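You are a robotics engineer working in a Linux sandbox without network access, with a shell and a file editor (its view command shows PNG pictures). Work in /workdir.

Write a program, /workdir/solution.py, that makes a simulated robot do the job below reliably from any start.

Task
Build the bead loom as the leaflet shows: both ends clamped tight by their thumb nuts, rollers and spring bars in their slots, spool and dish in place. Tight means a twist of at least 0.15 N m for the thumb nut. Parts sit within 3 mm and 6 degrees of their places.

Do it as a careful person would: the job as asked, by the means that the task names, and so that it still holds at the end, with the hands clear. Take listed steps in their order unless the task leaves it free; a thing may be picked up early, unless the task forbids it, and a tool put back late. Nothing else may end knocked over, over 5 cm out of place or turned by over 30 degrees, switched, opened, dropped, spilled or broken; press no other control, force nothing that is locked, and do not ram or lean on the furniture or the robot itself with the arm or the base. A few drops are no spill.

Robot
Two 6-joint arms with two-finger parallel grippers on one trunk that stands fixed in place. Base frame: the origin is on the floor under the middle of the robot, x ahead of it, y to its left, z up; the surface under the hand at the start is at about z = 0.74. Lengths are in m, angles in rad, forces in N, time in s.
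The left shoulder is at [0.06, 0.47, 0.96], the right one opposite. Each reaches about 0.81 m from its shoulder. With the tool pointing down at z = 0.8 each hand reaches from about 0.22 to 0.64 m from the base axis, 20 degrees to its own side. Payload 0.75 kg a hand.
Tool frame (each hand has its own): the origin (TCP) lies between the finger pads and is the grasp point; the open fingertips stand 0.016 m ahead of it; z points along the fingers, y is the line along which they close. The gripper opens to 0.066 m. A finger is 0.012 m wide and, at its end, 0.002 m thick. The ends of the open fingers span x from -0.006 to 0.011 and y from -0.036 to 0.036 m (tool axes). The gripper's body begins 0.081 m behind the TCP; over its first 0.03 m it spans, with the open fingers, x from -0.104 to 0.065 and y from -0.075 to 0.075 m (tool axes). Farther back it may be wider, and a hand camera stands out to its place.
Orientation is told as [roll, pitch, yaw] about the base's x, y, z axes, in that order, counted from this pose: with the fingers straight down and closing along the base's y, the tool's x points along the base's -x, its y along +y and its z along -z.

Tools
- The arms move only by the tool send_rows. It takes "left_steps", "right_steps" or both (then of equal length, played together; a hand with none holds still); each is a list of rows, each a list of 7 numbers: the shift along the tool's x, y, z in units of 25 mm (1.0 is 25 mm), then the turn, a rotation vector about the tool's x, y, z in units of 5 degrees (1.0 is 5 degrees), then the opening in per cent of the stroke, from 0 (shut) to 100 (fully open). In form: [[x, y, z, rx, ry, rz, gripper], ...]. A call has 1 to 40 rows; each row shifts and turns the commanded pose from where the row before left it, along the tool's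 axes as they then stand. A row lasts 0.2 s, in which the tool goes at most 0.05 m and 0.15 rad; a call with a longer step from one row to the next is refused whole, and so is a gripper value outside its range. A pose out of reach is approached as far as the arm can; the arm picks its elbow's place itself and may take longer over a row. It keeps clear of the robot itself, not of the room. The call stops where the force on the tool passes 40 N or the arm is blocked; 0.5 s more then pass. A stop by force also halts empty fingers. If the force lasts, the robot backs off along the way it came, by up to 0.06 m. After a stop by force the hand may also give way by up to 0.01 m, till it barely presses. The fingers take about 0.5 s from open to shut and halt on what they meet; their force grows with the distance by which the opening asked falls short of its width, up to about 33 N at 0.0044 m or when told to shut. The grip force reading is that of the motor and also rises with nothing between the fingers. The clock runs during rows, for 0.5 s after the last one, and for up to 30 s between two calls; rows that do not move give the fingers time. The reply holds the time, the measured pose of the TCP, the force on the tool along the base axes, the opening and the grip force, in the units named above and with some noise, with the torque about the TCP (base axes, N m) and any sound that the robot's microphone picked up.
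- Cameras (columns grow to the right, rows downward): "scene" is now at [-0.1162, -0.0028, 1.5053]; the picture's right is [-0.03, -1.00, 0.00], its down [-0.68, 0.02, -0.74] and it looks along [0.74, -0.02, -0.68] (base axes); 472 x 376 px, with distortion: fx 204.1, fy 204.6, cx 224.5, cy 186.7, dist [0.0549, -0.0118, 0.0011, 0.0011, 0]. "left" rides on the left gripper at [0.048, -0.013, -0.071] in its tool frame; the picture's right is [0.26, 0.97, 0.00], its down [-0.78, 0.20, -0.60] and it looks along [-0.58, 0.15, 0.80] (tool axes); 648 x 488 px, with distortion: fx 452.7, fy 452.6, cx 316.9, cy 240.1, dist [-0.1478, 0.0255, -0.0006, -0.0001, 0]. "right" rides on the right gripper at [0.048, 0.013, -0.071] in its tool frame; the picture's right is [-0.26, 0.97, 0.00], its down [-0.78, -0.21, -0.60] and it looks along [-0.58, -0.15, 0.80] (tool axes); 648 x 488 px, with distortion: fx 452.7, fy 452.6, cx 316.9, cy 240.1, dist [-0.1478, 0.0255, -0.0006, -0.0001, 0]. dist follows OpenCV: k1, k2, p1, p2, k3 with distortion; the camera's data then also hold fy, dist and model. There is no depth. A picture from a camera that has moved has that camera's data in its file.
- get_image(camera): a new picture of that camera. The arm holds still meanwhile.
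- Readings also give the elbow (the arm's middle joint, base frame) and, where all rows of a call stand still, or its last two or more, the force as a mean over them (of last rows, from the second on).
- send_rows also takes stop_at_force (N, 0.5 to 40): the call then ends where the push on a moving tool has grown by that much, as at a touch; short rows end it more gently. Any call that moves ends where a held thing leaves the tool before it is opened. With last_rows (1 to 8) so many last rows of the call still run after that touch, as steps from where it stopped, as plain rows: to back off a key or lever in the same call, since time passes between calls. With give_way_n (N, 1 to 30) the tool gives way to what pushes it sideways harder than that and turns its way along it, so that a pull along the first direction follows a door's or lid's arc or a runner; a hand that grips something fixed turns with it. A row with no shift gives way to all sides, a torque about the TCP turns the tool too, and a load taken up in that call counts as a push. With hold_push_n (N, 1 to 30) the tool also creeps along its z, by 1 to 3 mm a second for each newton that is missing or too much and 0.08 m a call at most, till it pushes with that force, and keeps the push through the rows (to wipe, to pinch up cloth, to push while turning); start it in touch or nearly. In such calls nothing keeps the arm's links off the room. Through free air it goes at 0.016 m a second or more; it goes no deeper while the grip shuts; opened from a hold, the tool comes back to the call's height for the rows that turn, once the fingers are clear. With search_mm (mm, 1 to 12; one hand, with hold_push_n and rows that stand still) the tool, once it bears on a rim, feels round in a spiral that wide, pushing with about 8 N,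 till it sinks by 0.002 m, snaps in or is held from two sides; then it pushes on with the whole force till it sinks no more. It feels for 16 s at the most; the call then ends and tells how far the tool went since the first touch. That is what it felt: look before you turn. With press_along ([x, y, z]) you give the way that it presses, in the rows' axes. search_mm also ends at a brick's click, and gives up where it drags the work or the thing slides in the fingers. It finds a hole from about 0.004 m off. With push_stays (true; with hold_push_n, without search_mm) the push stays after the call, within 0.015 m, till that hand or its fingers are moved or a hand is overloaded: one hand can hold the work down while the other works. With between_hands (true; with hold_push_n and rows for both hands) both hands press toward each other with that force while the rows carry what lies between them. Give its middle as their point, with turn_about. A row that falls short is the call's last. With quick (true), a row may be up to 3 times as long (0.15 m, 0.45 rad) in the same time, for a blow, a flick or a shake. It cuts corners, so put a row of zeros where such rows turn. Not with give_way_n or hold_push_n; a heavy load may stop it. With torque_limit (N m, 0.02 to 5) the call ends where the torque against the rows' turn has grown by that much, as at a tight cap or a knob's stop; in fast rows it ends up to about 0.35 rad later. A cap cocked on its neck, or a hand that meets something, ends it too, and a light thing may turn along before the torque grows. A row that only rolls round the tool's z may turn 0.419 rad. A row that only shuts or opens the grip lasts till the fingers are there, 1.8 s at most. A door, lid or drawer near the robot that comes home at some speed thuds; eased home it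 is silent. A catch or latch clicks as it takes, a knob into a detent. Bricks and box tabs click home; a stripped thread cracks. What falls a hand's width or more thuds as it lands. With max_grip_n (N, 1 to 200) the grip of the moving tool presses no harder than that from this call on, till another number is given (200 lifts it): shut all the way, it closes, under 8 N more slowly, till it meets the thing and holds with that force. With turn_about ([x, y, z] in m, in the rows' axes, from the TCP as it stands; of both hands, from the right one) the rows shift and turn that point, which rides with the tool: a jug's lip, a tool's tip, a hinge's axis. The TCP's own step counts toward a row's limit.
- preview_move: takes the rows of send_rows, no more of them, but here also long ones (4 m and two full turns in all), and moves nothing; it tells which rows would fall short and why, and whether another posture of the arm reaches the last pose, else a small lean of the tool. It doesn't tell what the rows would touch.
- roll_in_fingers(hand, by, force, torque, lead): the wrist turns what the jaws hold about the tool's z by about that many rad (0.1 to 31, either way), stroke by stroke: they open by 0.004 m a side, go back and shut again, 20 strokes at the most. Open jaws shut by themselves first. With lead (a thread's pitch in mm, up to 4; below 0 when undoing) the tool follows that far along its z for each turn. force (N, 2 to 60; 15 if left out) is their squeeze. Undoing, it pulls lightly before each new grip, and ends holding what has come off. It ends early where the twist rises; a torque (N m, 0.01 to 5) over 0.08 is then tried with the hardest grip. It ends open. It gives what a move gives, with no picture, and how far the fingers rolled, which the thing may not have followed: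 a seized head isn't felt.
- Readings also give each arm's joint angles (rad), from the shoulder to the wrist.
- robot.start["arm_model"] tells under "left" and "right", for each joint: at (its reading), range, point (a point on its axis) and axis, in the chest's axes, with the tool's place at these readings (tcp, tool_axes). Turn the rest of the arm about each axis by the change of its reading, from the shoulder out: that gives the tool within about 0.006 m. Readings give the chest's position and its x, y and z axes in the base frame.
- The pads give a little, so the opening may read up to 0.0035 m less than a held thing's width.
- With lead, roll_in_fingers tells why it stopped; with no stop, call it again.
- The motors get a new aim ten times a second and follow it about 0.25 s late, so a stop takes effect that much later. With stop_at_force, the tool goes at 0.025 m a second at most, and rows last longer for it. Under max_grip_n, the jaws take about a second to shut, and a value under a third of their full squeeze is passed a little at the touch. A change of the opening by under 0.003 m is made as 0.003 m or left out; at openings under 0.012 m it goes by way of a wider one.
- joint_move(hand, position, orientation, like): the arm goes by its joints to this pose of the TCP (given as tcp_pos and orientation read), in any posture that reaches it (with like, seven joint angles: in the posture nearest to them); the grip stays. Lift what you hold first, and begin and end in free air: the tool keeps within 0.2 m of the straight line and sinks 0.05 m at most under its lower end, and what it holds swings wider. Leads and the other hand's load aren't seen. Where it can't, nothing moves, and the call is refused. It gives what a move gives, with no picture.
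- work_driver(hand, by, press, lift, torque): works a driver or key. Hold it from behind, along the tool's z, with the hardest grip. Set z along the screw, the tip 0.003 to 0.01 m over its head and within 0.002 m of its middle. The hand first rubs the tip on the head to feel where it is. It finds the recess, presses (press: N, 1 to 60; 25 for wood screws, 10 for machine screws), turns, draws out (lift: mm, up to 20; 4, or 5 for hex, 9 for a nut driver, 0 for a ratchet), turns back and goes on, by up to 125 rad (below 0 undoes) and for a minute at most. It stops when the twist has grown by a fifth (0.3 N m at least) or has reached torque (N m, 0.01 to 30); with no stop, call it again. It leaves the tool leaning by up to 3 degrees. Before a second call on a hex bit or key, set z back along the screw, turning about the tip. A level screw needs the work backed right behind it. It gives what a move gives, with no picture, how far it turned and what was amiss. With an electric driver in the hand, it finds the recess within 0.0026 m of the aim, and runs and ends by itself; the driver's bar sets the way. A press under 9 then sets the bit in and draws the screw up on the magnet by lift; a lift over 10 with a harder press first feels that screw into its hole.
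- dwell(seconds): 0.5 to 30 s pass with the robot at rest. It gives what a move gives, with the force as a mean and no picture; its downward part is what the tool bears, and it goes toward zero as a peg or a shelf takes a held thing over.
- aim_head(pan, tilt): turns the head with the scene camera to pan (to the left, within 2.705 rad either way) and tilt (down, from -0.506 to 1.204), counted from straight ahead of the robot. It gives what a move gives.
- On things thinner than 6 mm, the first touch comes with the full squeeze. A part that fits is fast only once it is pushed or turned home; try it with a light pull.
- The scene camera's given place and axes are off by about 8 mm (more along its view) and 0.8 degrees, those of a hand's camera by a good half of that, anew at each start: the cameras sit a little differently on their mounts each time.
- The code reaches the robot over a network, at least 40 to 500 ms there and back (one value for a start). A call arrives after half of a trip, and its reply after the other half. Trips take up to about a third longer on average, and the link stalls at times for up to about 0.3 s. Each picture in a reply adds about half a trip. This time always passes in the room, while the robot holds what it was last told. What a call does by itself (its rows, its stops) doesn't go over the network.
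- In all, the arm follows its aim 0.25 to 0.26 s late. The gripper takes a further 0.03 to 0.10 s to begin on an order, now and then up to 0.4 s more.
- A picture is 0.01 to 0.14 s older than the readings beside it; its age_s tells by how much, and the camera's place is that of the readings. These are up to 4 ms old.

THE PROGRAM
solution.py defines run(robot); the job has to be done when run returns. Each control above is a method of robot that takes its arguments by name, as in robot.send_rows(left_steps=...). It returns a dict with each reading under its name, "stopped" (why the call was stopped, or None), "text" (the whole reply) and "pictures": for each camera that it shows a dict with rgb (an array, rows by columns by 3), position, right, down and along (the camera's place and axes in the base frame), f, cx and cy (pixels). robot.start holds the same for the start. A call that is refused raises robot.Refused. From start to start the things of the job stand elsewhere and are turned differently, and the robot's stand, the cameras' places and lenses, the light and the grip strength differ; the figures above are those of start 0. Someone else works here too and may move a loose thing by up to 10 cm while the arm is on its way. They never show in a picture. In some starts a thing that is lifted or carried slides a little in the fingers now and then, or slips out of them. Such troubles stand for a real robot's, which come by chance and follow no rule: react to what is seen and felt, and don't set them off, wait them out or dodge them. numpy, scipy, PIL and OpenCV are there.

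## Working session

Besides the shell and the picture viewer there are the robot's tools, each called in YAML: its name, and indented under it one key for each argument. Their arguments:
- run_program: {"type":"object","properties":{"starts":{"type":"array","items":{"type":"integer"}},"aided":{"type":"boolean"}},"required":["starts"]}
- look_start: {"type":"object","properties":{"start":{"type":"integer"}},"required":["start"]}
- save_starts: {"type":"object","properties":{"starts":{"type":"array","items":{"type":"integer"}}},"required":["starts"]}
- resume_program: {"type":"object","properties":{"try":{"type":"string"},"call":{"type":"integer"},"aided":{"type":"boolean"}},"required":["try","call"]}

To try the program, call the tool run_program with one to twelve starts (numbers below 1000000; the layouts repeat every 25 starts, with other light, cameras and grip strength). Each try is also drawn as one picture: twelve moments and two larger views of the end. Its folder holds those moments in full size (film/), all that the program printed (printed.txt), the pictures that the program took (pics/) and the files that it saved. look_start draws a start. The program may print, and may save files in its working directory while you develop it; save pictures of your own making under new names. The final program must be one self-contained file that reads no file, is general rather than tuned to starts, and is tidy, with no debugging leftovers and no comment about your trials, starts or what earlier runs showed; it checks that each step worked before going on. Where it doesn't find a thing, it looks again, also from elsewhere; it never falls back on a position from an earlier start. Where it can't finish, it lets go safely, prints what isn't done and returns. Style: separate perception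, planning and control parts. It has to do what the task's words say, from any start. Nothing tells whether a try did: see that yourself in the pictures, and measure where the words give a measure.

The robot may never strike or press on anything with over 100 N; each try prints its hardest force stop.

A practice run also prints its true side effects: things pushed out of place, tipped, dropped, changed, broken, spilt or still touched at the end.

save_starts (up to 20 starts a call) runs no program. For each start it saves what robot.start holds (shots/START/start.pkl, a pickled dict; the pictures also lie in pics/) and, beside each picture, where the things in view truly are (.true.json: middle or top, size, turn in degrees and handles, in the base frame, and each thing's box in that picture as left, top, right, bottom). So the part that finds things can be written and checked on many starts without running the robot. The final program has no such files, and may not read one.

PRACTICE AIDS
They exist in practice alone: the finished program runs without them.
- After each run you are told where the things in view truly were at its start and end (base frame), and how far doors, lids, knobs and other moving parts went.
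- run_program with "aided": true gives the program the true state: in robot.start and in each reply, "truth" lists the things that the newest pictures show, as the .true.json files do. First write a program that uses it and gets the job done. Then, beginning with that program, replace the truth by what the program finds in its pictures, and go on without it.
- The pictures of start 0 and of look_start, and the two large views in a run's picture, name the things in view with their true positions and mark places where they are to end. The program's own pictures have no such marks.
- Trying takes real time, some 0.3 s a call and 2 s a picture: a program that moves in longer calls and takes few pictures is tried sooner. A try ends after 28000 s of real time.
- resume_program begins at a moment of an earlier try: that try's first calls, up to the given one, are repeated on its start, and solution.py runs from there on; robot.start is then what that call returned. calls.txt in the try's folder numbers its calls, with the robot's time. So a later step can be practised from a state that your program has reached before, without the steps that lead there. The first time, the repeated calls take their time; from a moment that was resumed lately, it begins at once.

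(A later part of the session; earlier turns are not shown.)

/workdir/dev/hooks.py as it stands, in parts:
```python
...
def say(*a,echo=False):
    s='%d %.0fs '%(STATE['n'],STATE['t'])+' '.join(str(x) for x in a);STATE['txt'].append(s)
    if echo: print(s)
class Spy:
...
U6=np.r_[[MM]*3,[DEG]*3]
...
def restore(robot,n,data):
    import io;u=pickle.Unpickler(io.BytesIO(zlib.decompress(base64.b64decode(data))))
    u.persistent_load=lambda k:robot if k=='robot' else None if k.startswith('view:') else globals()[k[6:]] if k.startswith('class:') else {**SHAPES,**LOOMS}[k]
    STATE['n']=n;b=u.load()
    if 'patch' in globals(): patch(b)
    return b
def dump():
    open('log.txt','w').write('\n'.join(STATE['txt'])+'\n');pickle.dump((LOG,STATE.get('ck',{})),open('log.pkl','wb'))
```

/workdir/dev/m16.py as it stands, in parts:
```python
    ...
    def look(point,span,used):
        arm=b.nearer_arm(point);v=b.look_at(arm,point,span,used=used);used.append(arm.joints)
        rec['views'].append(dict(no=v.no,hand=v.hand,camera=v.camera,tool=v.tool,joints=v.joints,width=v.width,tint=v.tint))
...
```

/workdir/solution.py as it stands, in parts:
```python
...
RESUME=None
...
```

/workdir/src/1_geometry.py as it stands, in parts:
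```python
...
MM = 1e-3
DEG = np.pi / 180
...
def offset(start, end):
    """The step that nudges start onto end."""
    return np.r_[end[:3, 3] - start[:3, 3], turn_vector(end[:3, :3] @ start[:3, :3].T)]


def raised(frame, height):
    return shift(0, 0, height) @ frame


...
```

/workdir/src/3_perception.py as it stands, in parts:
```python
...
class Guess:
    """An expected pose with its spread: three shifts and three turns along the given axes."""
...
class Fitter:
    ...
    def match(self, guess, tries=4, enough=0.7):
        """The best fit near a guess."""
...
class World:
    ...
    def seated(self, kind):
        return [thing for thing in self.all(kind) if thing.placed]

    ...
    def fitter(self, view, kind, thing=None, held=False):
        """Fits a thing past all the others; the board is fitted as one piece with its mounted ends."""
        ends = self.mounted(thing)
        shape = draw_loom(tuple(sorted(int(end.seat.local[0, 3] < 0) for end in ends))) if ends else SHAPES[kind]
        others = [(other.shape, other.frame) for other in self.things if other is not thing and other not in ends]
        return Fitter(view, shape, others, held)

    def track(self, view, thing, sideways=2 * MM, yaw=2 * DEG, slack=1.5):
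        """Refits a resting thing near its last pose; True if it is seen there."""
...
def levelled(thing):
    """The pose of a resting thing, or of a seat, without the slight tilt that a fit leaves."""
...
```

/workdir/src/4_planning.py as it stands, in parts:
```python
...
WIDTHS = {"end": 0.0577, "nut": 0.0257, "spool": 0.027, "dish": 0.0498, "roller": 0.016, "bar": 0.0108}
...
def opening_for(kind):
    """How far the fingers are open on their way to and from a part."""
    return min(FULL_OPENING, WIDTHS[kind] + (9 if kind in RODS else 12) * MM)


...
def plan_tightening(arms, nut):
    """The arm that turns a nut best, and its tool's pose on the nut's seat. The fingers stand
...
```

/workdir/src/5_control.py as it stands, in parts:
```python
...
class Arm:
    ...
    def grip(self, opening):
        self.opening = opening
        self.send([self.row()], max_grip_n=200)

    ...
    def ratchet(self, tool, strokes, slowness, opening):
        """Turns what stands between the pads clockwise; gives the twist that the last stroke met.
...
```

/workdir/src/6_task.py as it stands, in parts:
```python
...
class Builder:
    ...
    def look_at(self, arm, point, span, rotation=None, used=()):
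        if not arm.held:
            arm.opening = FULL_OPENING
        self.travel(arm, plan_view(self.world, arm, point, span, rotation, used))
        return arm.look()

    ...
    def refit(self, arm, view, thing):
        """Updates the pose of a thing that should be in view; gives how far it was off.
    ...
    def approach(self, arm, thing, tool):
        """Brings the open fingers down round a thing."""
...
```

```bash
cd /workdir; cat src/4_planning.py; cat dev/m7.py dev/hooks.py dev/mk.py dev/multi.py dev/ed.py
```

```text
# ---------------------------------------------------------------------------------------------
# Planning: grips, free paths, viewpoints and the next move
# ---------------------------------------------------------------------------------------------

LOWEST = np.array([-2.4, -1.0, 0.38, -2.4, 0.25, -2.85])
HIGHEST = np.array([2.4, 1.405, 2.7, 2.4, 2.12, 2.85])
EASE = np.array([0.3, 0.12, 0.35, 1.2, 0.25, 0.4])
UPRIGHT_REACH = 0.56
SWING = 0.41
PADS = np.array([3.2 * MM, 0, 0])
PLATFORM = (0.18, 0.85)


class Setback(Exception):
    """A step didn't work out."""


def strain(joints):
    """0 for an easy posture, more toward the joints' limits, endless beyond them."""
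    room = np.minimum(joints - LOWEST, HIGHEST - joints)
    cost = (np.maximum(0, 1 - room / EASE) ** 2).sum(-1) + 0.1 * joints[..., 3] ** 2 + 0.01 * joints[..., 5] ** 2
    return np.where(room.min(-1) < 0, np.inf, cost)


class Grip:
    """The tool's pose on a part: the pads meet the point, depth behind their tips, leaning about
    the line along which they close. Risk is the cost of a grip with which the part would swivel
    in the fingers if it missed its seat."""

    def __init__(self, point, depth, lean=0, yaw=0, sideways=3.4, cost=0.0, risk=0.0):
        self.local = (shift(*np.multiply(point, MM)) @ spin(yaw * DEG * Z) @ spin(-lean * DEG * Y)
                      @ pose(TOOL_DOWN) @ shift(-sideways * MM, 0, (depth - 16) * MM))
        self.cost, self.risk = cost + min(1.5, (lean / 45) ** 2) + 0.3 * (lean < 0), risk


LEANS, FROM_BELOW = (-90, -45, -30, -15, 0, 10, 20, 28, 35, 40, 45, 50, 55, 90), (-133, 138)
ROD_GRIPS = [Grip((along, 0, 0), depth, lean, cost=abs(along) / 20 + (5 - depth) / 2) for depth in (5, 2.5)
             for along, lean in ((0, 0), (3, 8), (-3, -8), (6, 15), (-6, -15), (9, 22), (11, 28))]
ROD_GRIPS += [Grip((along, 0, 0), 3.5, lean, cost=abs(along) / 12, risk=6)
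              for along in (-33, -16, 16, 33) for lean in (-30, -15, 0, 15, 30)]
END_STANCES = list(itertools.product((-15, 0, 12, 24, 35), (0, 180)))
GRIPS = {"end": [Grip((-33, 0, 6.5), 3.5, *stance) for stance in END_STANCES]
         + [Grip((12, 0, 30), 5, *stance, risk=6) for stance in END_STANCES],
         "nut": [Grip((0, 0, 10.5), 3, lean, sideways=3.4 if lean else 2) for lean in LEANS]
         + [Grip((0, 0, 7.5), 2.3, lean, sideways=3.8 - 2.6 * np.sign(lean)) for lean in FROM_BELOW],
         "spool": [Grip((0, 0, 21), 4, lean) for lean in LEANS],
         "dish": [Grip((0, 0, 15), 3.5, lean) for lean in LEANS] + [Grip((0, 0, 8), 3.5, lean) for lean in FROM_BELOW],
         "roller": ROD_GRIPS, "bar": ROD_GRIPS}
WIDTHS = {"end": 0.0577, "nut": 0.0257, "spool": 0.027, "dish": 0.0498, "roller": 0.016, "bar": 0.0108}

# The poses in which each kind looks the same.
TURNS = [spin(angle * DEG * Z) for angle in range(0, 360, 10)]
ROLLS = [spin(angle * DEG * X) @ spin(yaw * Z) for angle in range(-36, 37, 9) for yaw in (0, np.pi)]
ALIKE = {"end": np.eye(4)[None], "nut": np.array(TURNS), "dish": np.array(TURNS),
         "spool": np.vstack([TURNS, TURNS @ shift(0, 0, 34 * MM) @ UPSIDE_DOWN]),
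         "roller": np.array(ROLLS), "bar": np.array(ROLLS)}


def uprightness(kind, frame):
    """1 for a part the right way up, 0 on its side and -1 upside down."""
    return (frame @ ALIKE[kind])[:, 2, 2].max()


def toppled(thing):
    return uprightness(thing.kind, levelled(thing)) < 0.7


def opening_for(kind):
    """How far the fingers are open on their way to and from a part."""
    return min(FULL_OPENING, WIDTHS[kind] + (9 if kind in RODS else 12) * MM)


def hand_bodies(tool, width):
    return [(fingers(width), tool), (HOUSING, tool)]


def separation(first, first_frame, second, second_frame, enough):
    """A lower bound on the distance between two shapes, exact only where it is under enough."""
    between = inverse(first_frame) @ second_frame
    apart = np.linalg.norm(carry(between, second.middle) - first.middle) - first.radius - second.radius
    if apart > enough:
        return apart
    return min(first.gap(carry(between, second.probes)).min(), second.gap(carry(inverse(between), first.probes)).min())


def clearance(world, bodies, ignored=(), enough=0.025, table=True):
    """How far the bodies, as (shape, pose) pairs, stay from everything else."""
    gaps = [enough]
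    for shape, frame in bodies:
        points = carry(frame, shape.hull)
        gaps += [world.clutter.gap(points).min(), (points[:, ::2] - PLATFORM).max(1).min()]
        gaps += [points[:, 2].min() - TABLE] * table
        gaps += [separation(thing.shape, thing.frame, shape, frame, enough)
                 for thing in world.things if thing not in ignored]
    return min(gaps)


def crowding(gap):
    return 1.5 * max(0, 1 - gap / (10 * MM)) ** 2 if gap > MM else np.inf


def cheapest(costs, surcharge, most=40):
    """The least total and its index, where the surcharge is only worked out for promising entries."""
    best = np.inf, None
    for index in np.argsort(costs)[:most]:
        if costs[index] >= best[0]:
            break
        best = min(best, (costs[index] + surcharge(index), index), key=lambda entry: entry[0])
    return best


def plan_stance(world, arm, thing, frame, local, rise=0.035):
    """The cost of holding a thing at a frame with the tool at local, and the best look-alike frame."""
    frames = frame @ ALIKE[thing.kind]
    tools = frames @ local
    above = arm.calibration.joints(raised(tools, rise))
    costs = strain(arm.calibration.joints(tools)) + 3 * tools[:, 2, 1] ** 2
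    costs[(above[:, 2] < 0.2) | (tools[:, 2, 2] > -0.45)] = np.inf

    def surcharge(index):
        bodies = hand_bodies(tools[index], opening_for(thing.kind))
        if separation(thing.shape, frames[index], *bodies[1], MM) < MM:
            return np.inf
        return crowding(clearance(world, bodies, [thing], table=not arm.held))

    cost, index = cheapest(costs, surcharge)
    return cost, None if index is None else frames[index]


class Move:
    """One arm takes a thing with a grip and puts it on a seat."""

    def __init__(self, cost=np.inf, arm=None, thing=None, grip=None, seat=None):
        self.cost, self.arm, self.thing, self.grip, self.seat = cost, arm, thing, grip, seat


def best_of(moves):
    return min(moves, key=lambda move: move.cost, default=Move())


def grips_at(world, arm, thing, frame):
    """The cost of each grip with which the arm can hold a thing at a frame."""
    costs = {grip: plan_stance(world, arm, thing, frame, grip.local)[0] for grip in GRIPS[thing.kind]}
    return {grip: cost for grip, cost in costs.items() if cost < np.inf}


def link(world, arm, thing, seat, known, frame):
    """The best move onto a seat, given the grips' costs at one of its ends and the frame at the other."""
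    grips = list(known)
    costs = [known[grip] + grip.cost + grip.risk * bool(seat.host) for grip in grips]
    cost, index = cheapest(costs, lambda index: plan_stance(world, arm, thing, frame, grips[index].local)[0])
    reach = max(0, np.linalg.norm(seat.frame[:2, 3] - arm.kinematics.shoulder[:2]) - 0.35)
    return Move() if index is None else Move(cost + reach, arm, thing, grips[index], seat)


def table_spots(world, thing, first, second, spacing=0.02, sideways=False, count=10):
    """Free places on the table within the reach of two arms, the likeliest first. On them the
    thing stands upright, or if sideways also lies on its side."""
    lies = [lie for lie in LIES[thing.kind] if uprightness(thing.kind, lie) > 0.7 - sideways]
    places = np.mgrid[0.22:0.68:0.015, -0.42:0.42:0.015].reshape(2, -1).T
    spans = [np.linalg.norm(places - arm.kinematics.shoulder[:2], axis=1) for arm in (first, second)]
    costs = 12 * np.maximum(0, spans[0] - 0.55) + 40 * np.maximum(0, spans[1] - 0.55)
    costs += np.linalg.norm(places - world.board.frame[:2, 3], axis=1)
    points = np.c_[places, np.full(len(places), TABLE + 5 * MM)]
    rooms = [other.shape.gap(carry(inverse(other.frame), points)) for other in world.things if other is not thing]
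    room = np.min(rooms + [world.clutter.gap(points), places[:, 0] - PLATFORM[0]], 0) - WIDTHS[thing.kind] / 2
    costs += np.where(room < 0.012, np.inf, 25 * np.maximum(0, 0.045 - room))
    for _ in range(count):
        place = places[costs.argmin()]
        if costs.min() == np.inf:
            break
        costs[np.linalg.norm(places - place, axis=1) < spacing] = np.inf
        for lie in lies:
            frame = shift(*place, TABLE - carry(lie, thing.shape.hull)[:, 2].min()) @ lie
            if clearance(world, [(thing.shape, frame)], [thing], table=False) > 0.012:
                yield Seat(thing.kind, None, frame, 8 * MM)


def plan_spot(world, arm):
    """Where the arm best puts down what it holds."""
    spots = list(table_spots(world, arm.held, arm, arm, sideways=True))
    if not spots:
        raise Setback(f"no free place for the {arm.held.kind}")
    return min(spots, key=lambda spot: plan_stance(world, arm, arm.held, spot.frame, inverse(arm.hold))[0] + 9 * toppled(spot))


def plan_move(world, arms, things, seats):
    """The best way to get one of the things toward one of the seats: straight there, or else to
    a spot on the table where it can be taken anew."""
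    takes = {(arm, thing): grips_at(world, arm, thing, levelled(thing)) for arm in arms for thing in things}
    best = best_of(link(world, arm, thing, seat, takes[arm, thing], seat.frame) for arm, thing in takes for seat in seats)
    puts, detour = functools.lru_cache(None)(lambda arm, seat: grips_at(world, arm, things[0], seat.frame)), 4.5
    for (spacing, bearable), (first, thing), second in itertools.product(((0.02, 4), (0.06, 8)), takes, arms):
        if best.cost < bearable or not takes[first, thing] or not any(puts(second, seat) for seat in seats):
            continue
        for spot in table_spots(world, thing, first, second, spacing, toppled(thing)):
            move = link(world, first, thing, spot, takes[first, thing], spot.frame)
            move.cost += detour - 80 * clearance(world, [(thing.shape, spot.frame)], [thing], table=False)
            if move.cost < best.cost:
                move.cost += min(link(world, second, thing, seat, puts(second, seat), spot.frame).cost for seat in seats)
                best = best_of([best, move])
    return best


def plan_righting(world, arms, thing):
    """The best way to get a toppled part upright on the table. One that is upside down takes two
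    moves, and lies on its side between them."""
    return best_of(plan_move(world, [arm], [thing], list(table_spots(world, thing, arm, arm, 0.06))) for arm in arms)


def plan_tightening(arms, nut):
    """The arm that turns a nut best, and its tool's pose on the nut's seat. The fingers stand
    across the loom, and swing to either side short of the end's posts."""
    options = [(arm, Grip((0, 0, 10.5), 4.5, yaw=yaw, sideways=PADS[0] / MM).local) for arm in arms for yaw in (0, 180)]
    swings = np.array([spin(angle * Z) for angle in (-SWING, SWING)])
    costs = [strain(arm.calibration.joints(nut.seat.frame @ local @ swings)).max() for arm, local in options]
    return options[np.argmin(costs)] if min(costs) < np.inf else None


def between(start, end, share):
    return nudge(start, share * offset(start, end))


def plan_slide(world, arms, worth, wanted=()):
    """Where to slide the board, held by a mounted end, so that the arm beside the rack reaches all
    its seats from above, the other reaches its middle, and the wanted parts lie clear of it. Gives the arm
    that slides, the end, its grip and the board's new pose, or None if no slide gains enough to be worth it."""
    board, riders = world.board, [world.board] + world.riders(world.board)
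    rack = (world.all("rack") + [board])[0].frame[:2, 3]
    near, far = sorted((arm.kinematics.shoulder[:2] for arm in arms), key=lambda place: np.linalg.norm(place - rack))
    steps = np.mgrid[-0.18:0.181:0.015, -0.24:0.241:0.015, -60:61:7.5].reshape(3, -1).T * [1, 1, DEG]
    middles, yaws = board.frame[:2, 3] + steps[:, :2], yaw_of(board.frame) + steps[:, 2]
    seats = middles[:, None] + np.array([-0.125, 0.125])[:, None] * np.c_[np.cos(yaws), np.sin(yaws)][:, None]
    costs = 40 * np.maximum(0, np.linalg.norm(seats - near, axis=2) - UPRIGHT_REACH).sum(1)
    costs += 8 * np.maximum(0, np.linalg.norm(middles - far, axis=1) - 0.66)
    for part in wanted:
        if part.middle[2] < TABLE + 18 * MM:
            points = Rotation.from_rotvec(-yaws[:, None] * Z).apply(np.c_[part.middle[:2] - middles, 0 * yaws])
            costs += 50 * np.maximum(0, 0.045 - board.shape.gap(points))
    travel = np.linalg.norm(steps * [1, 1, 0.1], axis=1)
    present = costs[travel.argmin()]
    if present < worth or not world.seated("end"):
        return None
    loom = [(rider.shape, inverse(board.frame) @ rider.frame) for rider in riders]
    least = min(0.02, clearance(world, [(shape, board.frame @ local) for shape, local in loom], riders, table=False))
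    takes = {(arm, end, grip): cost + grip.cost for arm in arms for end in world.seated("end")
             for grip, cost in grips_at(world, arm, end, end.frame).items()}

    def stations(index):
        goal = level(*middles[index], board.frame[2, 3], yaws[index])
        return np.array([between(board.frame, goal, share) for share in (1, 0.75, 0.5, 0.25)])

    def grip_costs(frames):
        return {(arm, end, grip): cost + strain(arm.calibration.joints(frames @ end.seat.local @ grip.local)).max()
                for (arm, end, grip), cost in takes.items()}

    def surcharge(index):
        frames, gaps = stations(index), []
        cost = 0.2 * min(grip_costs(frames).values(), default=np.inf)
        for frame in frames[:4 * (cost < np.inf)]:
            gaps.append(clearance(world, [(shape, frame @ local) for shape, local in loom], riders, 0.04, False))
            if gaps[-1] < least - MM:
                return np.inf
        return cost + 15 * (0.04 - max(gaps[:1], default=0))

    cost, index = cheapest(costs + 2 * travel, surcharge, 2500)
    if cost > present - worth / 2:
        return None
    grips = grip_costs(stations(index))
    return *min(grips, key=grips.get), stations(index)[0]


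def plan_path(world, arm, goal):
    """Postures from the arm's own to the goal, over an arch that is just high enough."""
    def gap(joints):
        tool = arm.calibration.tool(joints)
        bodies = hand_bodies(tool, arm.width) + ([(arm.held.shape, tool @ arm.hold)] if arm.held else [])
        return clearance(world, bodies, [arm.held])

    start, best = arm.joints, (-np.inf, None)
    count = int(np.abs(goal - start) @ [30, 30, 20, 10, 10, 5]) + 3
    line = np.linspace(start, goal, count)
    ends = gap(start), gap(goal)
    for lift in (0, 0.04, 0.08, 0.13, 0.2, 0.3, 0.45):
        ceiling = max(start[1], goal[1]) - lift
        arch = line.copy()
        arch[:, 1] = np.minimum(line[:, 1], ceiling) if lift < 0.1 else line[:, 1] - lift
        arch[:, 4] = np.clip(line[:, 4] + (line[:, 1] - arch[:, 1]) * np.cos(line[:, 3]), LOWEST[4], HIGHEST[4])
        needs = np.minimum(0.022, np.minimum(*(end + 0.01 * np.arange(count)[::way] for end, way in zip(ends, (1, -1)))))
        spare = min(gap(joints) - need for joints, need in zip(arch, needs))
        if spare > best[0] + MM:
            best = spare, [arch, line[-1:]] if lift else [line]
        if spare > -MM:
            break
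    return best[1]


# A line of sight, in the camera's axes, that passes clear of the fingers.
SIGHT = unit(np.array([0.03, -0.22, 1.0]))


def aimed(arm, rotation, point, span):
    """The tool's pose with this orientation from which its camera has a point in clear sight."""
    return pose(rotation, point - rotation @ carry(arm.calibration.mount, span * SIGHT))


def plan_view(world, arm, point, span, rotation=None, used=()):
    """A posture from which to look at a point: near a given orientation of the tool, or else
    unlike the postures used before. None if there is none."""
    rotations = [turn(yaw * DEG * Z) @ turn(-lean * DEG * Y) @ turn(roll * DEG * X) @ TOOL_DOWN
                 for yaw in range(0, 360, 20) for lean in (-30, -15, 0, 15, 30) for roll in (-20, 0, 20)]
    if rotation is not None:
        rotations += [rotation @ turn(lean * DEG * Y) for lean in range(-12, 13, 3)]
    tools = np.array([aimed(arm, each, point, span) for each in rotations])
    joints = arm.calibration.joints(tools)
    costs = strain(joints)
    if rotation is None:
        steepness = -(tools[:, :3, :3] @ arm.calibration.mount[:3, :3] @ SIGHT)[:, 2]
        costs += 4 * (1 - steepness) ** 2 + 0.1 * np.linalg.norm(joints - arm.joints, axis=1)
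        costs += sum(2 * np.exp(-np.linalg.norm((joints - each) * [2, 2, 2, 2, 2, 0.7], axis=1) ** 2) for each in used)
    else:
        costs = 0.1 * costs + np.linalg.norm(tools[:, :3, :3] - rotation, axis=(1, 2))
    _, index = cheapest(costs, lambda index: 2 * crowding(clearance(world, hand_bodies(tools[index], FULL_OPENING)) / 2.5))
    return None if index is None else joints[index]


def plan_peek(world, arm, seat, tool):
    """A posture near the tool's pose, and turned alike, from which the seat's host shows well past
    the thing in the hand. None if there is none."""
    view = copy.copy(arm.view)
    view.place(arm.calibration, fingers(arm.width))
    fitter = world.fitter(view, seat.host.kind, seat.host)
    fitter.blockers = [(shape, frame) for shape, frame in fitter.blockers if frame is not arm.held.frame]
    free = view.clear & ~view.silhouette(arm.held.shape, view.tool @ arm.hold, 0)
    fitter.mask = cv2.erode(free.astype(np.uint8), np.ones((45, 45), np.uint8)) > 0
    steps = np.mgrid[-0.125:0.13:0.025, -0.125:0.13:0.025, 0:0.11:0.05].reshape(3, -1).T
    tools = np.array([shift(*step) @ tool for step in steps])
    joints = arm.calibration.joints(tools)

    def surcharge(index):
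        view.camera = tools[index] @ arm.calibration.mount
        bodies = hand_bodies(tools[index], arm.width) + [(arm.held.shape, tools[index] @ arm.hold)]
        if clearance(world, bodies, [arm.held]) < 0.015:
            return np.inf
        return fitter.doubt(seat.host.frame, seat.frame[:3, 3]) / MM

    _, index = cheapest(2.5 * np.linalg.norm(steps, axis=1) + 0.1 * strain(joints), surcharge, len(steps))
    return None if index is None else joints[index]
PATIENCE=4
_run=run;_B=Builder.__init__
def run(robot):
    robot=Spy(robot)
    if RESUME:
        b=restore(robot,*RESUME);b.robot=robot
        Builder.__init__=lambda s,r:s.__dict__.update(b.__dict__)
    try: _run(robot);say('finished',echo=True)
    except Exception: say(traceback.format_exc()[-500:],echo=True)
    dump()


# ---- development hooks ----
import pickle,base64,zlib,time,traceback
np.set_printoptions(precision=2,suppress=True,linewidth=200)
LOG=[];STATE={'n':0,'t':0,'txt':[]}
def say(*a,echo=False):
    s='%d %.0fs '%(STATE['n'],STATE['t'])+' '.join(str(x) for x in a);STATE['txt'].append(s)
    if echo: print(s)
class Spy:
    def __init__(s,robot): s.__dict__['r']=robot
    def __getattr__(s,k):
        v=getattr(s.r,k)
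        if not callable(v) or k=='Refused': return v
        def f(**kw):
            STATE['n']+=1;r=v(**kw);STATE['t']=r.get('t',STATE['t'])
            if k=='get_image': STATE['pic']=STATE['n']
            elif k!='send_rows' or r.get('stopped') or r.get('sound') or 'sound' in r['text']: say(k,{a:b for a,b in kw.items() if 'steps' not in a and a not in('like','position','orientation')},'stopped:',r.get('stopped'),'' if k=='joint_move' else [l for l in r['text'].split('\n') if not l.startswith(('left_','right_','chest','head','t:'))])
            return r
        return f
LOOMS={'loom'+''.join(map(str,s)):draw_loom(s) for s in[(),(0,),(1,),(0,1)]}
def kind_of(sh): return [k for k,v in {**SHAPES,**LOOMS}.items() if v is sh][0]
def wrap_(cls,name,after=None,before=None):
    f=getattr(cls,name)
    def g(self,*a,**k):
        if before: before(self,*a,**k)
        r=f(self,*a,**k)
        if after: after(self,r,*a,**k)
        return r
    setattr(cls,name,g)
U6=np.r_[[MM]*3,[DEG]*3]
def _look(arm,v): v.no=STATE['pic'];v.width=arm.width
wrap_(Arm,'look',_look)
def _match(f,m,g,*a,**k):
    v=f.view;held=f.mask is v.covered
    LOG.append(dict(tag='fit',no=v.no,hand=v.hand,kind=kind_of(f.shape),camera=v.camera,tool=v.tool,joints=v.joints,width=v.width,tint=v.tint,guess=g.frame,spread=g.spread,axes=g.axes,frame=m.frame,merit=m.merit,held=held,blockers=[(kind_of(s),T) for s,T in f.blockers[:len(f.blockers)-held]]))
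    say('  fit',v.no,kind_of(f.shape),'held'*held,'m%.2f e%.2f p%.2f s%.2f'%(m.merit,m.edges,m.paint,m.sight),g.axes.T@offset(g.frame,m.frame)/U6)
wrap_(Fitter,'match',_match)
def _follow(arm,r,legs,*a,**k):
    g=legs[-1][-1];T=arm.calibration.tool(g)
    LOG.append(dict(tag='go',n=STATE['n'],hand=arm.hand,goal=g,q=arm.joints,aim=arm.aim,heading=arm.heading,force=arm.reply[arm.hand+'_ft_force'],t=STATE['t']))
    say('  go',arm.hand[0],arm.tool[:3,3]*1e3,'err',offset(T,arm.tool)/U6,'F',arm.reply[arm.hand+'_ft_force'],'w%.1f'%(arm.width*1e3))
wrap_(Arm,'follow',_follow)
wrap_(Arm,'grip',lambda arm,r,o:say('  grip %.1f -> %.1f'%(o*1e3,arm.width*1e3),arm.reply[arm.hand+'_gripper_force'],arm.tool[:3,3]*1e3))
wrap_(Arm,'ratchet',lambda arm,r,*a:say('  ratchet',a[1:],'twist',r,'w%.1f'%(arm.width*1e3),arm.reply[arm.hand+'_gripper_force'],arm.tool[:3,3]*1e3))
_cal=calibrate
def calibrate(c,S):
    e=_cal(c,S);say('  cal',e.round(1));return e
def _desc(x):
    if isinstance(x,(Thing,Seat)): return '%s%s'%(x.kind,(x.frame[:3,3]*1e3).round(1))
    if isinstance(x,Arm): return x.hand
    if isinstance(x,Move): return '%s %s->%s cost %.1f lean %.0f'%(x.arm.hand,_desc(x.thing),_desc(x.seat),x.cost,np.degrees(np.arcsin(x.grip.local[0,2])))
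    return ''
for _n in('take','lift','release','bring','insert','slide_board','carry_out','tighten','search','inspect','recover','confirm'):
    if hasattr(Builder,_n): wrap_(Builder,_n,before=(lambda n:lambda b,*a,**k:say(n.upper(),*map(_desc,a)))(_n))
wrap_(Builder,'advance',before=lambda b:checkpoint(b))
def print(*a,_p=print):
    if a[0]=='setback:': say('SETBACK',*a[1:]);_p(STATE['txt'][-1][:110])
    else: _p(*a)
def checkpoint(b):
    def enc(o):
        if isinstance(o,Shape): return kind_of(o)
        if isinstance(o,Spy): return 'robot'
        if isinstance(o,View): return 'view:'+o.hand
    import io;f=io.BytesIO();p=pickle.Pickler(f);p.persistent_id=lambda o:enc(o) or ('class:'+o.__name__ if isinstance(o,type) and globals().get(o.__name__) is o and o.__name__ in OWN else None);p.dump(b)
    STATE.setdefault('ck',{})[STATE['n']]=zlib.compress(f.getvalue());say('CHECKPOINT')
OWN=('Builder','Arm','World','Thing','Seat','Clutter','Calibration','Kinematics','Sighting','Grip','Move')
def restore(robot,n,data):
    import io;u=pickle.Unpickler(io.BytesIO(zlib.decompress(base64.b64decode(data))))
    u.persistent_load=lambda k:robot if k=='robot' else None if k.startswith('view:') else globals()[k[6:]] if k.startswith('class:') else {**SHAPES,**LOOMS}[k]
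    STATE['n']=n;b=u.load()
    if 'patch' in globals(): patch(b)
    return b
def dump():
    open('log.txt','w').write('\n'.join(STATE['txt'])+'\n');pickle.dump((LOG,STATE.get('ck',{})),open('log.pkl','wb'))
"""mk.py MAIN [TRY CALL]: builds solution.py with hooks"""
import sys,glob,pickle,base64
s=''.join(open(f).read() for f in sorted(glob.glob('/workdir/src/*.py')))
if len(sys.argv)>1:
    s+=open('/workdir/dev/hooks.py').read()
    ck=None
    if len(sys.argv)>2:
        n=int(sys.argv[3]);ck=(n,base64.b64encode(pickle.load(open(glob.glob(f'/workdir/runs/{sys.argv[2]}*')[0]+'/log.pkl','rb'))[1][n]).decode())
    s+='\nRESUME=%r\n'%(ck,)+open(sys.argv[1]).read()
open('/workdir/solution.py','w').write(s);compile(s,'solution.py','exec')
"""multi.py TRY:no TRY:no ...: overlays from several runs"""
from show import *
ims=[];lab=[];sc=1
for a in sys.argv[1:]:
    if a[0]=='x': sc=float(a[1:]);continue
    t,ns=a.split(':');d,L=loadrun(t)
    for no in map(int,ns.split(',')):
        E=[e for e in L if e['tag']=='fit' and e['no']==no];v=getview(d,no,E[0] if E else None);im=np.uint8(np.clip(cv2.resize(v.image,None,fx=sc,fy=sc,interpolation=cv2.INTER_CUBIC),0,255))
        for e in sorted(E,key=lambda e:e['merit']):
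            if e['merit']>.45 or e['merit']==max(x['merit'] for x in E if x['kind']==e['kind']):
                v.camera=e['camera'];drawfit(v,SHAPES[e['kind']],e['frame'],im,sc,(0,255,0) if e['merit']>GOOD[e['kind']] else (255,0,0),fitter_of(v,e))
        ims.append(im);lab.append(f'{t}:{no}')
n=len(ims);cols=1 if n==1 else 2 if n<=4 else 3 if n<=9 else 4
montage(ims,cols,labels=lab,scale=min(1,2100/(cols*ims[0].shape[1])))
import glob
def sub(n,a,b):
    f=glob.glob(f'/workdir/src/{n}_*')[0] if isinstance(n,int) else n
    s=open(f).read();assert s.count(a)==1,(f,a,s.count(a));open(f,'w').write(s.replace(a,b))
def cut(n,a,b,new):
    """replace from the start of a up to the start of b (or the end if b is None)"""
    f=glob.glob(f'/workdir/src/{n}_*')[0] if isinstance(n,int) else n
    s=open(f).read();assert s.count(a)==1,(f,a,s.count(a));i=s.index(a);j=len(s) if b is None else s.index(b,i+1);open(f,'w').write(s[:i]+new+s[j:])
```

```bash
cd /workdir; python dev/mk.py; grep -n "SETBACK\|CHECKPOINT\|^[0-9]* [0-9]*s [A-Z_]* " runs/035_start117/log.txt | grep -v "  " | head -90 | cut -c1-150
```

```text
88:52 110s CHECKPOINT
90:52 110s TAKE left end[323.4 229.8 740. ] 
123:78 153s CHECKPOINT
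164:116 196s RELEASE left end[311.5 238.7 760. ]
173:123 203s CHECKPOINT
186:132 218s BRING right end[280. -30. 740.]
191:136 225s INSERT right end[280. -30. 740.] 
198:142 233s CHECKPOINT
200:142 233s TAKE left end[280. -30. 740.] 
235:170 272s CHECKPOINT
250:180 291s SETBACK the right arm was stopped: stopped in row 4 (right hand): the held thing left the tool; the commanded pose is now the measured on
255:184 295s CHECKPOINT
256:184 295s SEARCH 
336:194 316s CHECKPOINT
349:202 339s SETBACK no room to put the nut down
365:214 354s CHECKPOINT
380:225 372s BRING left nut[333.7 204.6 769.4]
387:230 379s INSERT left nut[334.4 204.6 769.2] 
391:233 382s RELEASE left nut[335.2 204.1 773.3]
394:236 386s CONFIRM left nut[334.4 204.6 769.2]
398:238 388s CHECKPOINT
399:238 388s TIGHTEN nut[333.8 204.8 769.3]
529:341 747s CHECKPOINT
554:360 790s RELEASE right nut[325.5 -44.8 752.8]
557:363 793s CHECKPOINT
567:370 835s LIFT right nut[323.5 -44.4 751.6]
582:382 852s CHECKPOINT
621:411 899s CHECKPOINT
632:419 908s SETBACK the nut isn't seen between the fingers
637:423 914s CHECKPOINT
648:431 920s SETBACK the nut isn't seen between the fingers
653:435 926s CHECKPOINT
664:443 933s SETBACK the nut isn't seen between the fingers
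669:447 939s CHECKPOINT
680:455 946s SETBACK the nut isn't seen between the fingers
685:459 951s CHECKPOINT
696:467 958s SETBACK the nut isn't seen between the fingers
```

```bash
cd /workdir/dev; awk '$1>=375 && $1<=420' ../runs/035_start117/log.txt | cut -c1-190; python multi.py 035_start117:395,398,409,411,413,419
```

```text
375 844s   fit 375 nut held m0.79 e0.79 p0.75 s1.00 [ 1.06  0.2  -1.81  0.03  0.38 -0.03]
375 844s INSERT right nut[ 250. -135.  740.] 
376 846s   go r [ 252.21 -138.51  775.32] err [-1.26 -1.1  -0.62 -0.17  0.15  0.16] F [-3.7, -4.1, 3.3] w24.9
377 847s   go r [ 253.31 -137.53  775.23] err [-0.16 -0.13 -0.7   0.06 -0.05  0.33] F [-3.9, -4.7, 2.7] w24.9
378 848s   go r [ 253.4  -136.81  766.34] err [-0.07  0.6   0.11 -0.15  0.04  0.28] F [-4.9, -4.2, 3.3] w24.9
379 849s   go r [ 254.41 -135.53  762.94] err [ 0.94  1.88  3.5   0.33  0.07 -0.37] F [-5.2, -4.4, 10.7] w24.9
379 849s RELEASE right nut[ 250.9 -133.   740. ]
381 851s   grip 37.7 -> 37.8 0.1 [ 254.69 -135.63  762.94]
382 852s   go r [ 274.34 -148.53  784.57] err [ 0.15 -1.4  -0.67 -0.15 -0.01 -0.21] F [-0.5, -0.2, -5.4] w37.8
382 852s CHECKPOINT
382 852s CARRY_OUT left nut[ 250. -135.  740.]->nut[394.9  72.1 769.5] cost 1.2 lean 28
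382 852s TAKE left nut[ 250. -135.  740.] 
383 858s   go r [ 319.27 -380.21 1001.7 ] err [-0.73 -0.21  1.7   0.1  -0.26 -0.07] F [5.7, 2.6, 0.3] w37.8
384 863s   go l [261.15 -91.32 799.11] err [-1.81  0.37 -1.91  0.26 -0.12  0.05] F [-5.4, 10.5, 2.7] w65.8
385 863s   fit 385 nut  m0.96 e0.96 p0.75 s1.00 [ 0.66  1.75 -0.35  0.22 -0.11  0.  ]
386 865s   go l [ 258.54 -117.38  788.21] err [-0.49  1.38 -0.63  0.09 -0.12 -0.03] F [-6.8, 13.4, 2.1] w37.8
387 866s   go l [ 256.93 -127.48  774.96] err [ 1.89 -1.81  1.14 -0.33 -0.39  0.2 ] F [-1.6, 3.7, 2.8] w37.8
388 867s   go l [ 253.17 -122.18  767.35] err [-1.87  3.5  -6.48  0.73  0.17 -0.34] F [1.9, -4.8, 1.0] w37.8
389 868s   go l [ 254.07 -126.82  775.39] err [-0.96 -1.14  1.57  0.    0.24 -0.17] F [-0.5, 2.4, -3.4] w37.8
390 869s   go l [ 254.03 -126.63  764.95] err [ 0.64  1.9  -2.69  0.37  0.11 -0.1 ] F [-5.8, 13.1, 2.5] w37.8
391 870s   go l [ 252.92 -130.26  762.16] err [ 0.7   0.3  -1.07  0.19  0.02 -0.12] F [-7.2, 14.3, 2.6] w37.8
392 871s   grip 0.0 -> 24.9 20.4 [ 253.05 -130.76  761.86]
392 871s LIFT left nut[ 250.7 -133.2  739.7]
393 873s   go l [ 253.16 -130.06  787.84] err [ 0.11  0.71 -4.02  0.31 -0.07  0.12] F [5.7, -12.5, -5.5] w24.9
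393 873s BRING left nut[394.9  72.1 769.5]
394 882s   go l [395.78 100.3  846.32] err [ 1.55 -0.04  1.87 -0.24 -0.13  0.26] F [0.6, 0.5, 2.7] w24.9
395 882s   fit 395 nut held m0.81 e0.81 p0.86 s0.97 [ 1.6  -0.15  1.95  0.02  0.15 -0.01]
395 882s   fit 395 loom01  m0.74 e0.76 p0.83 s0.21 [-0.25 -0.16  0.58 -0.05  0.13  0.17]
396 883s   go l [390.78  74.37 834.59] err [-3.66 -0.45 -2.83  0.18  0.11 -0.26] F [-5.5, 6.1, 1.3] w24.9
397 884s   go l [394.78  73.31 820.31] err [ 0.33 -1.51  0.89  0.18  0.26 -0.08] F [-5.9, 4.6, 2.0] w24.9
398 884s   fit 398 nut held m0.82 e0.82 p0.85 s0.97 [-0.05  0.02  0.03 -0.04 -0.13  0.02]
398 884s INSERT left nut[394.9  72.  770. ] 
399 885s   go l [396.05  71.94 815.12] err [ 1.59 -2.88  2.69 -0.68 -0.4  -0.21] F [1.8, -0.9, 2.5] w24.9
400 886s   go l [395.28  73.66 813.13] err [ 0.83 -1.17  0.71 -0.34 -0.15 -0.  ] F [-0.2, 0.0, 0.7] w24.9
401 887s   go l [396.21  74.97 805.58] err [ 1.76  0.15  1.44 -0.11 -0.17  0.14] F [1.2, -1.4, 3.4] w24.9
402 888s   go l [396.3   72.98 804.39] err [ 1.85 -1.84  7.16 -0.63 -0.31  0.52] F [-1.7, 1.8, 9.2] w24.9
403 890s   go l [391.23  77.35 800.06] err [-3.23  2.52 -8.32  0.96  0.76 -0.68] F [6.3, -6.2, -8.6] w24.9
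404 892s   go l [393.51  73.14 803.47] err [-0.94 -1.68  6.25 -0.43 -0.14 -0.05] F [-5.8, 4.7, 11.1] w24.9
404 892s RELEASE left nut[394.   70.1 778.8]
406 894s   grip 37.7 -> 37.8 0.0 [393.44  73.08 803.56]
407 895s   go l [392.69  86.63 837.52] err [ 2.35 -1.59  5.26 -0.26 -0.29  0.3 ] F [6.8, -5.9, -4.0] w37.8
407 895s CONFIRM left nut[394.9  72.  770. ]
408 896s   go l [364.89 140.03 854.11] err [ 0.27  0.56  1.69  0.29  0.   -0.33] F [6.9, -5.2, -3.1] w65.8
409 896s   fit 409 loom01  m0.79 e0.79 p0.74 s0.42 [-3.85  4.02  0.53 -0.07  0.13 -0.53]
409 896s   fit 409 nut  m0.33 e0.36 p0.56 s1.00 [-0.07  0.34  0.26 -0.9   0.82 -0.  ]
410 899s   go l [378.56 116.35 907.46] err [ 0.34 -1.11  2.32 -0.77 -0.27  0.08] F [-5.8, 7.2, -1.1] w65.8
411 899s   fit 411 loom01  m0.77 e0.77 p0.70 s0.44 [-0.03 -0.15  0.3  -0.12 -0.12  0.26]
411 899s   fit 411 nut  m0.53 e0.53 p0.62 s1.00 [ 0.99 -0.38  4.43  1.09  2.27 -0.01]
411 899s CHECKPOINT
411 899s TIGHTEN nut[390.6  75.7 770. ]
412 902s   go l [367.54  87.57 869.94] err [ 1.03 -0.7   1.29 -0.06  0.01 -0.11] F [-5.1, 6.2, 1.0] w65.8
413 902s   fit 413 loom01  m0.84 e0.84 p0.82 s0.42 [ 0.38 -0.03  0.04 -0.02 -0.11 -0.25]
414 904s   go l [393.72  72.91 824.85] err [ 1.26  0.16  0.8  -0.16 -0.09  0.45] F [-7.3, 8.0, 0.5] w37.8
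415 905s   go l [392.14  74.41 806.35] err [-0.33  1.66 -0.7   0.14  0.17  0.42] F [1.8, -1.8, 3.6] w37.8
416 906s   go l [392.57  73.85 796.54] err [ 0.11  1.1  -0.08  0.19  0.22  0.1 ] F [-1.2, 0.3, 2.7] w37.8
417 907s   go l [392.83  73.4  791.65] err [0.36 0.65 0.03 0.07 0.09 0.07] F [1.2, -1.0, 3.4] w37.8
418 908s   grip 37.7 -> 37.8 0.1 [392.83  73.5  790.75]
419 908s   fit 419 loom01  m0.71 e0.71 p0.84 s0.27 [-0.5   0.13  0.77 -0.12  0.07  0.18]
419 908s   fit 419 nut held m0.32 e0.32 p0.72 s1.00 [ 3.82 -7.55 -5.54  0.31  0.06 -0.  ]
419 908s SETBACK the nut isn't seen between the fingers
419 908s RECOVER
```

View /tmp/m.png

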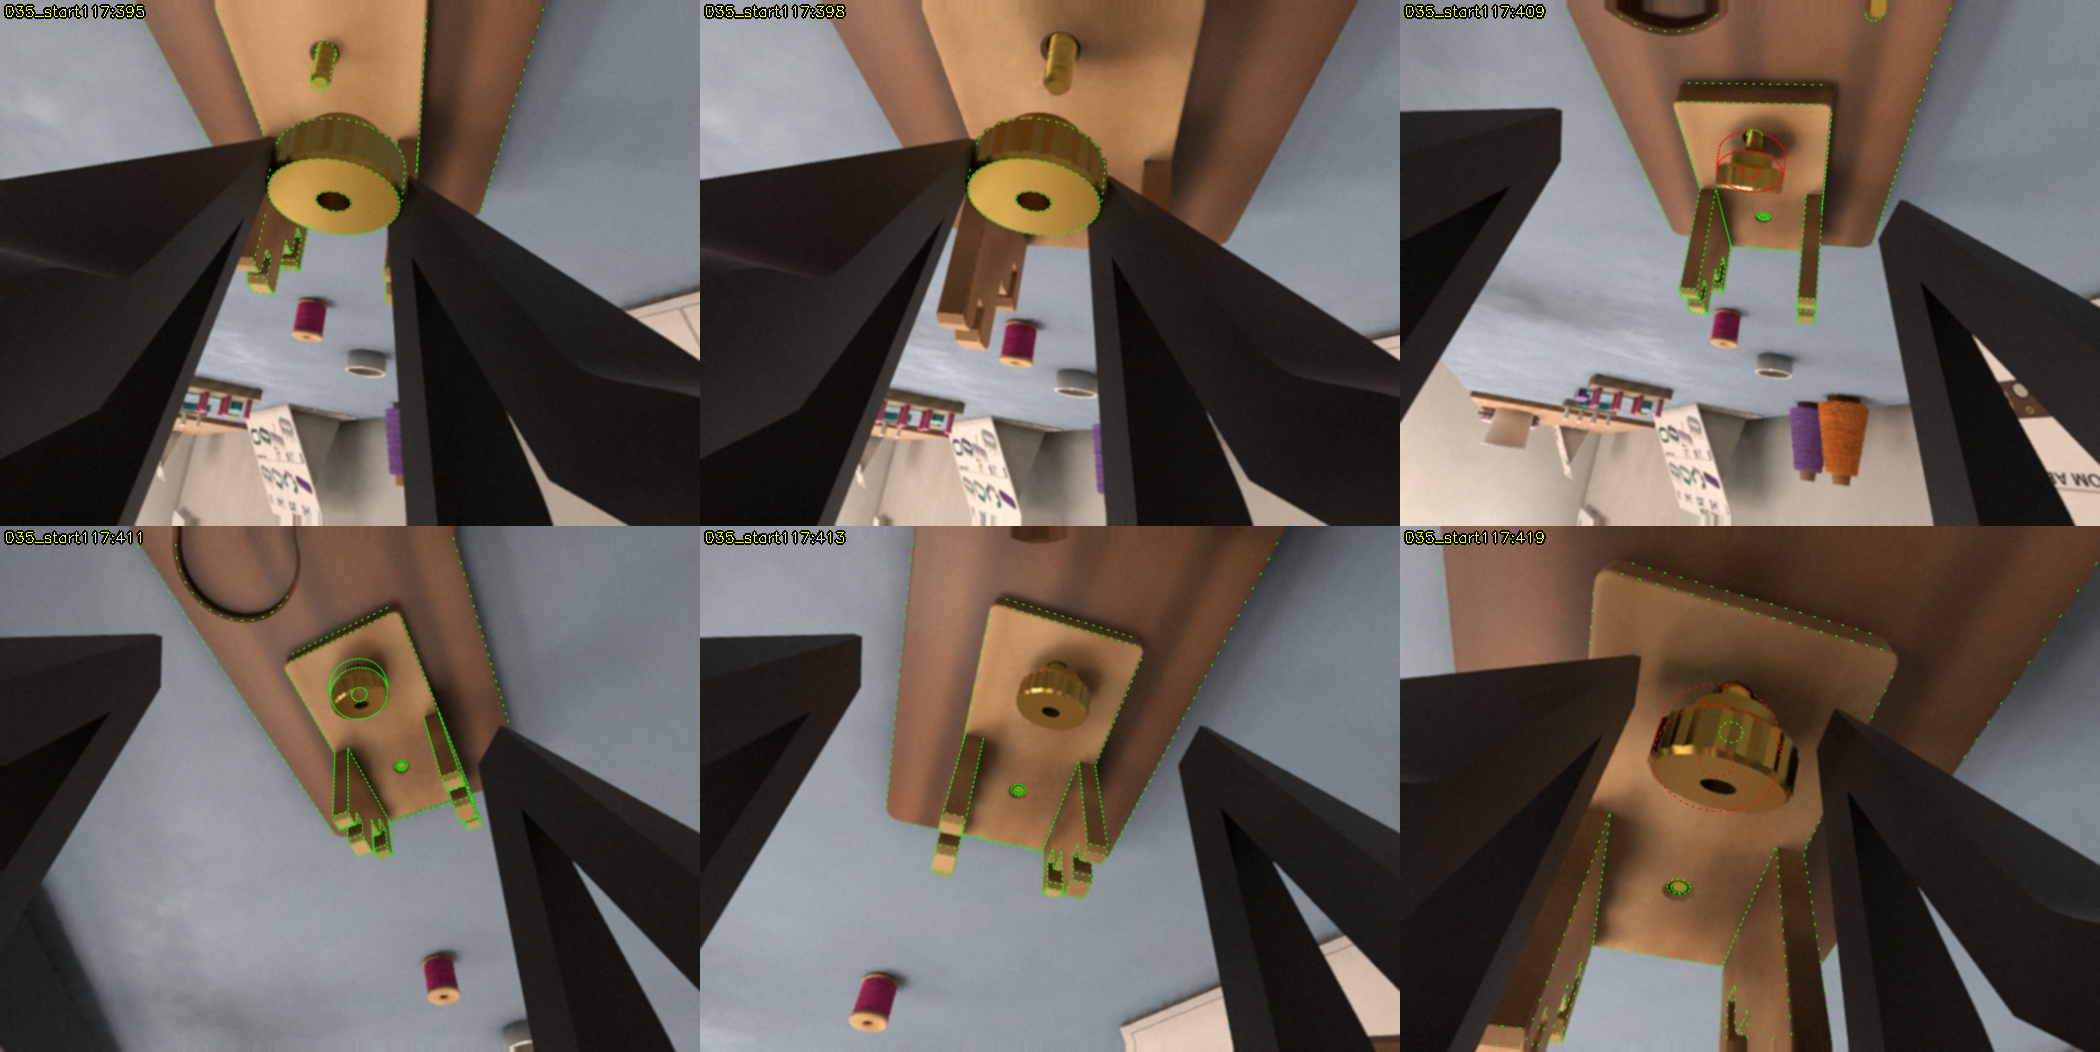

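```bash
cd /workdir; cat > dev/m18.py <<'E'
def run(robot):
    robot=Spy(robot);b=restore(robot,*RESUME);b.robot=robot
    try:
        w=b.world;nut=[n for n in w.seated('nut') if not n.tight][0]
        arm,local=plan_tightening(b.arms,nut)
        stance=lambda:levelled(nut.seat)@local
        def see():
            v=arm.look();w.track(v,w.board)
            m=w.fitter(v,'nut',nut,held=True).match(Guess(raised(nut.seat.frame,6*MM),3*MM,10*DEG),enough=.8)
            say('NUT m%.2f'%m.merit,offset(nut.seat.frame,m.frame)/U6,echo=True)
        b.refit(arm,b.look_at(arm,nut.middle,.17,stance()[:3,:3]),w.board)
        b.approach(arm,nut,stance());see()
        arm.grip(0.);see()
        arm.grip(opening_for('nut'));see()
        for i in range(5):
            t=arm.ratchet(stance(),3,1,WIDTHS['nut']+7*MM);say('twist',t,arm.width,echo=True)
            arm.grip(opening_for('nut'));see()
    except Exception: say(traceback.format_exc()[-500:],echo=True)
    dump()
E
python dev/mk.py dev/m18.py 035_start117 411
```

```text
(no output)
```

resume_program:
  try: "035_start117"
  call: 411

```text
start 117: the program ran to its end; ended at 965 s after 26 calls; force stops 0; side effects: none; picture: runs/036_start117/film.png
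truly, at the start (base frame, m): bead loom board middle [0.48, 0.07, 0.763], turned -2.0 degrees; bead loom end middle [0.32, 0.225, 0.771], turned 39.0 degrees; warp roller middle [0.551, 0.305, 0.756], turned -65.0 degrees; spring bar middle [0.566, 0.271, 0.755], turned -65.0 degrees; bead loom end middle [0.458, -0.12, 0.771], turned 176.0 degrees; warp roller middle [0.582, 0.236, 0.756], turned -65.0 degrees; spring bar middle [0.598, 0.202, 0.755], turned -65.0 degrees; bead dish middle [0.626, -0.334, 0.751], turned -149.0 degrees; warp spool middle [0.502, -0.211, 0.757], turned 1.0 degrees; thumb nut middle [0.566, -0.169, 0.747], turned -97.0 degrees; thumb nut middle [0.452, -0.252, 0.747], turned 134.0 degrees; roller rest middle [0.575, 0.253, 0.752], turned -65.0 degrees
truly, at the end (base frame, m): bead loom board middle [0.361, 0.124, 0.763], turned -58.0 degrees; bead loom end middle [0.308, 0.211, 0.791], turned 121.0 degrees; warp roller middle [0.551, 0.305, 0.756], turned -65.0 degrees; bead loom end middle [0.415, 0.037, 0.792], turned -59.0 degrees; bead dish middle [0.626, -0.334, 0.751], turned -149.0 degrees; warp spool middle [0.502, -0.211, 0.757], turned 1.0 degrees; thumb nut middle [0.395, 0.069, 0.781], turned -7.0 degrees; thumb nut middle [0.328, 0.179, 0.777], turned 87.0 degrees; roller rest middle [0.575, 0.253, 0.752], turned -65.0 degrees; bead loom leaflet middle [0.775, 0.101, 0.873], turned -88.0 degrees
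418 906s NUT m0.24 [-1.74 -2.18  4.61 31.24 -4.55  2.21]
420 908s NUT m0.24 [  4.43  -6.49  14.67 -11.65 -23.59   0.33]
422 912s NUT m0.31 [ 1.91 -3.58  7.08  5.27  3.16  0.03]
423 921s twist 0.02 0.0249
425 922s NUT m0.77 [-0.52  0.36  7.37  1.78  0.34  1.13]
426 932s twist 0.01 0.0249
428 933s NUT m0.79 [-0.55  0.44  6.45  2.2   0.52  3.71]
429 944s twist 0.0 0.0249
431 945s NUT m0.81 [-0.71  0.59  5.78  2.08  1.13 -5.01]
432 954s twist 0.06 0.0246
434 955s NUT m0.84 [-0.62  1.27  6.72  1.86  0.29 -8.36]
435 963s twist 0.01 0.0249
437 964s NUT m0.84 [-0.09  0.62  4.72  2.77 -0.24 -0.12]
```

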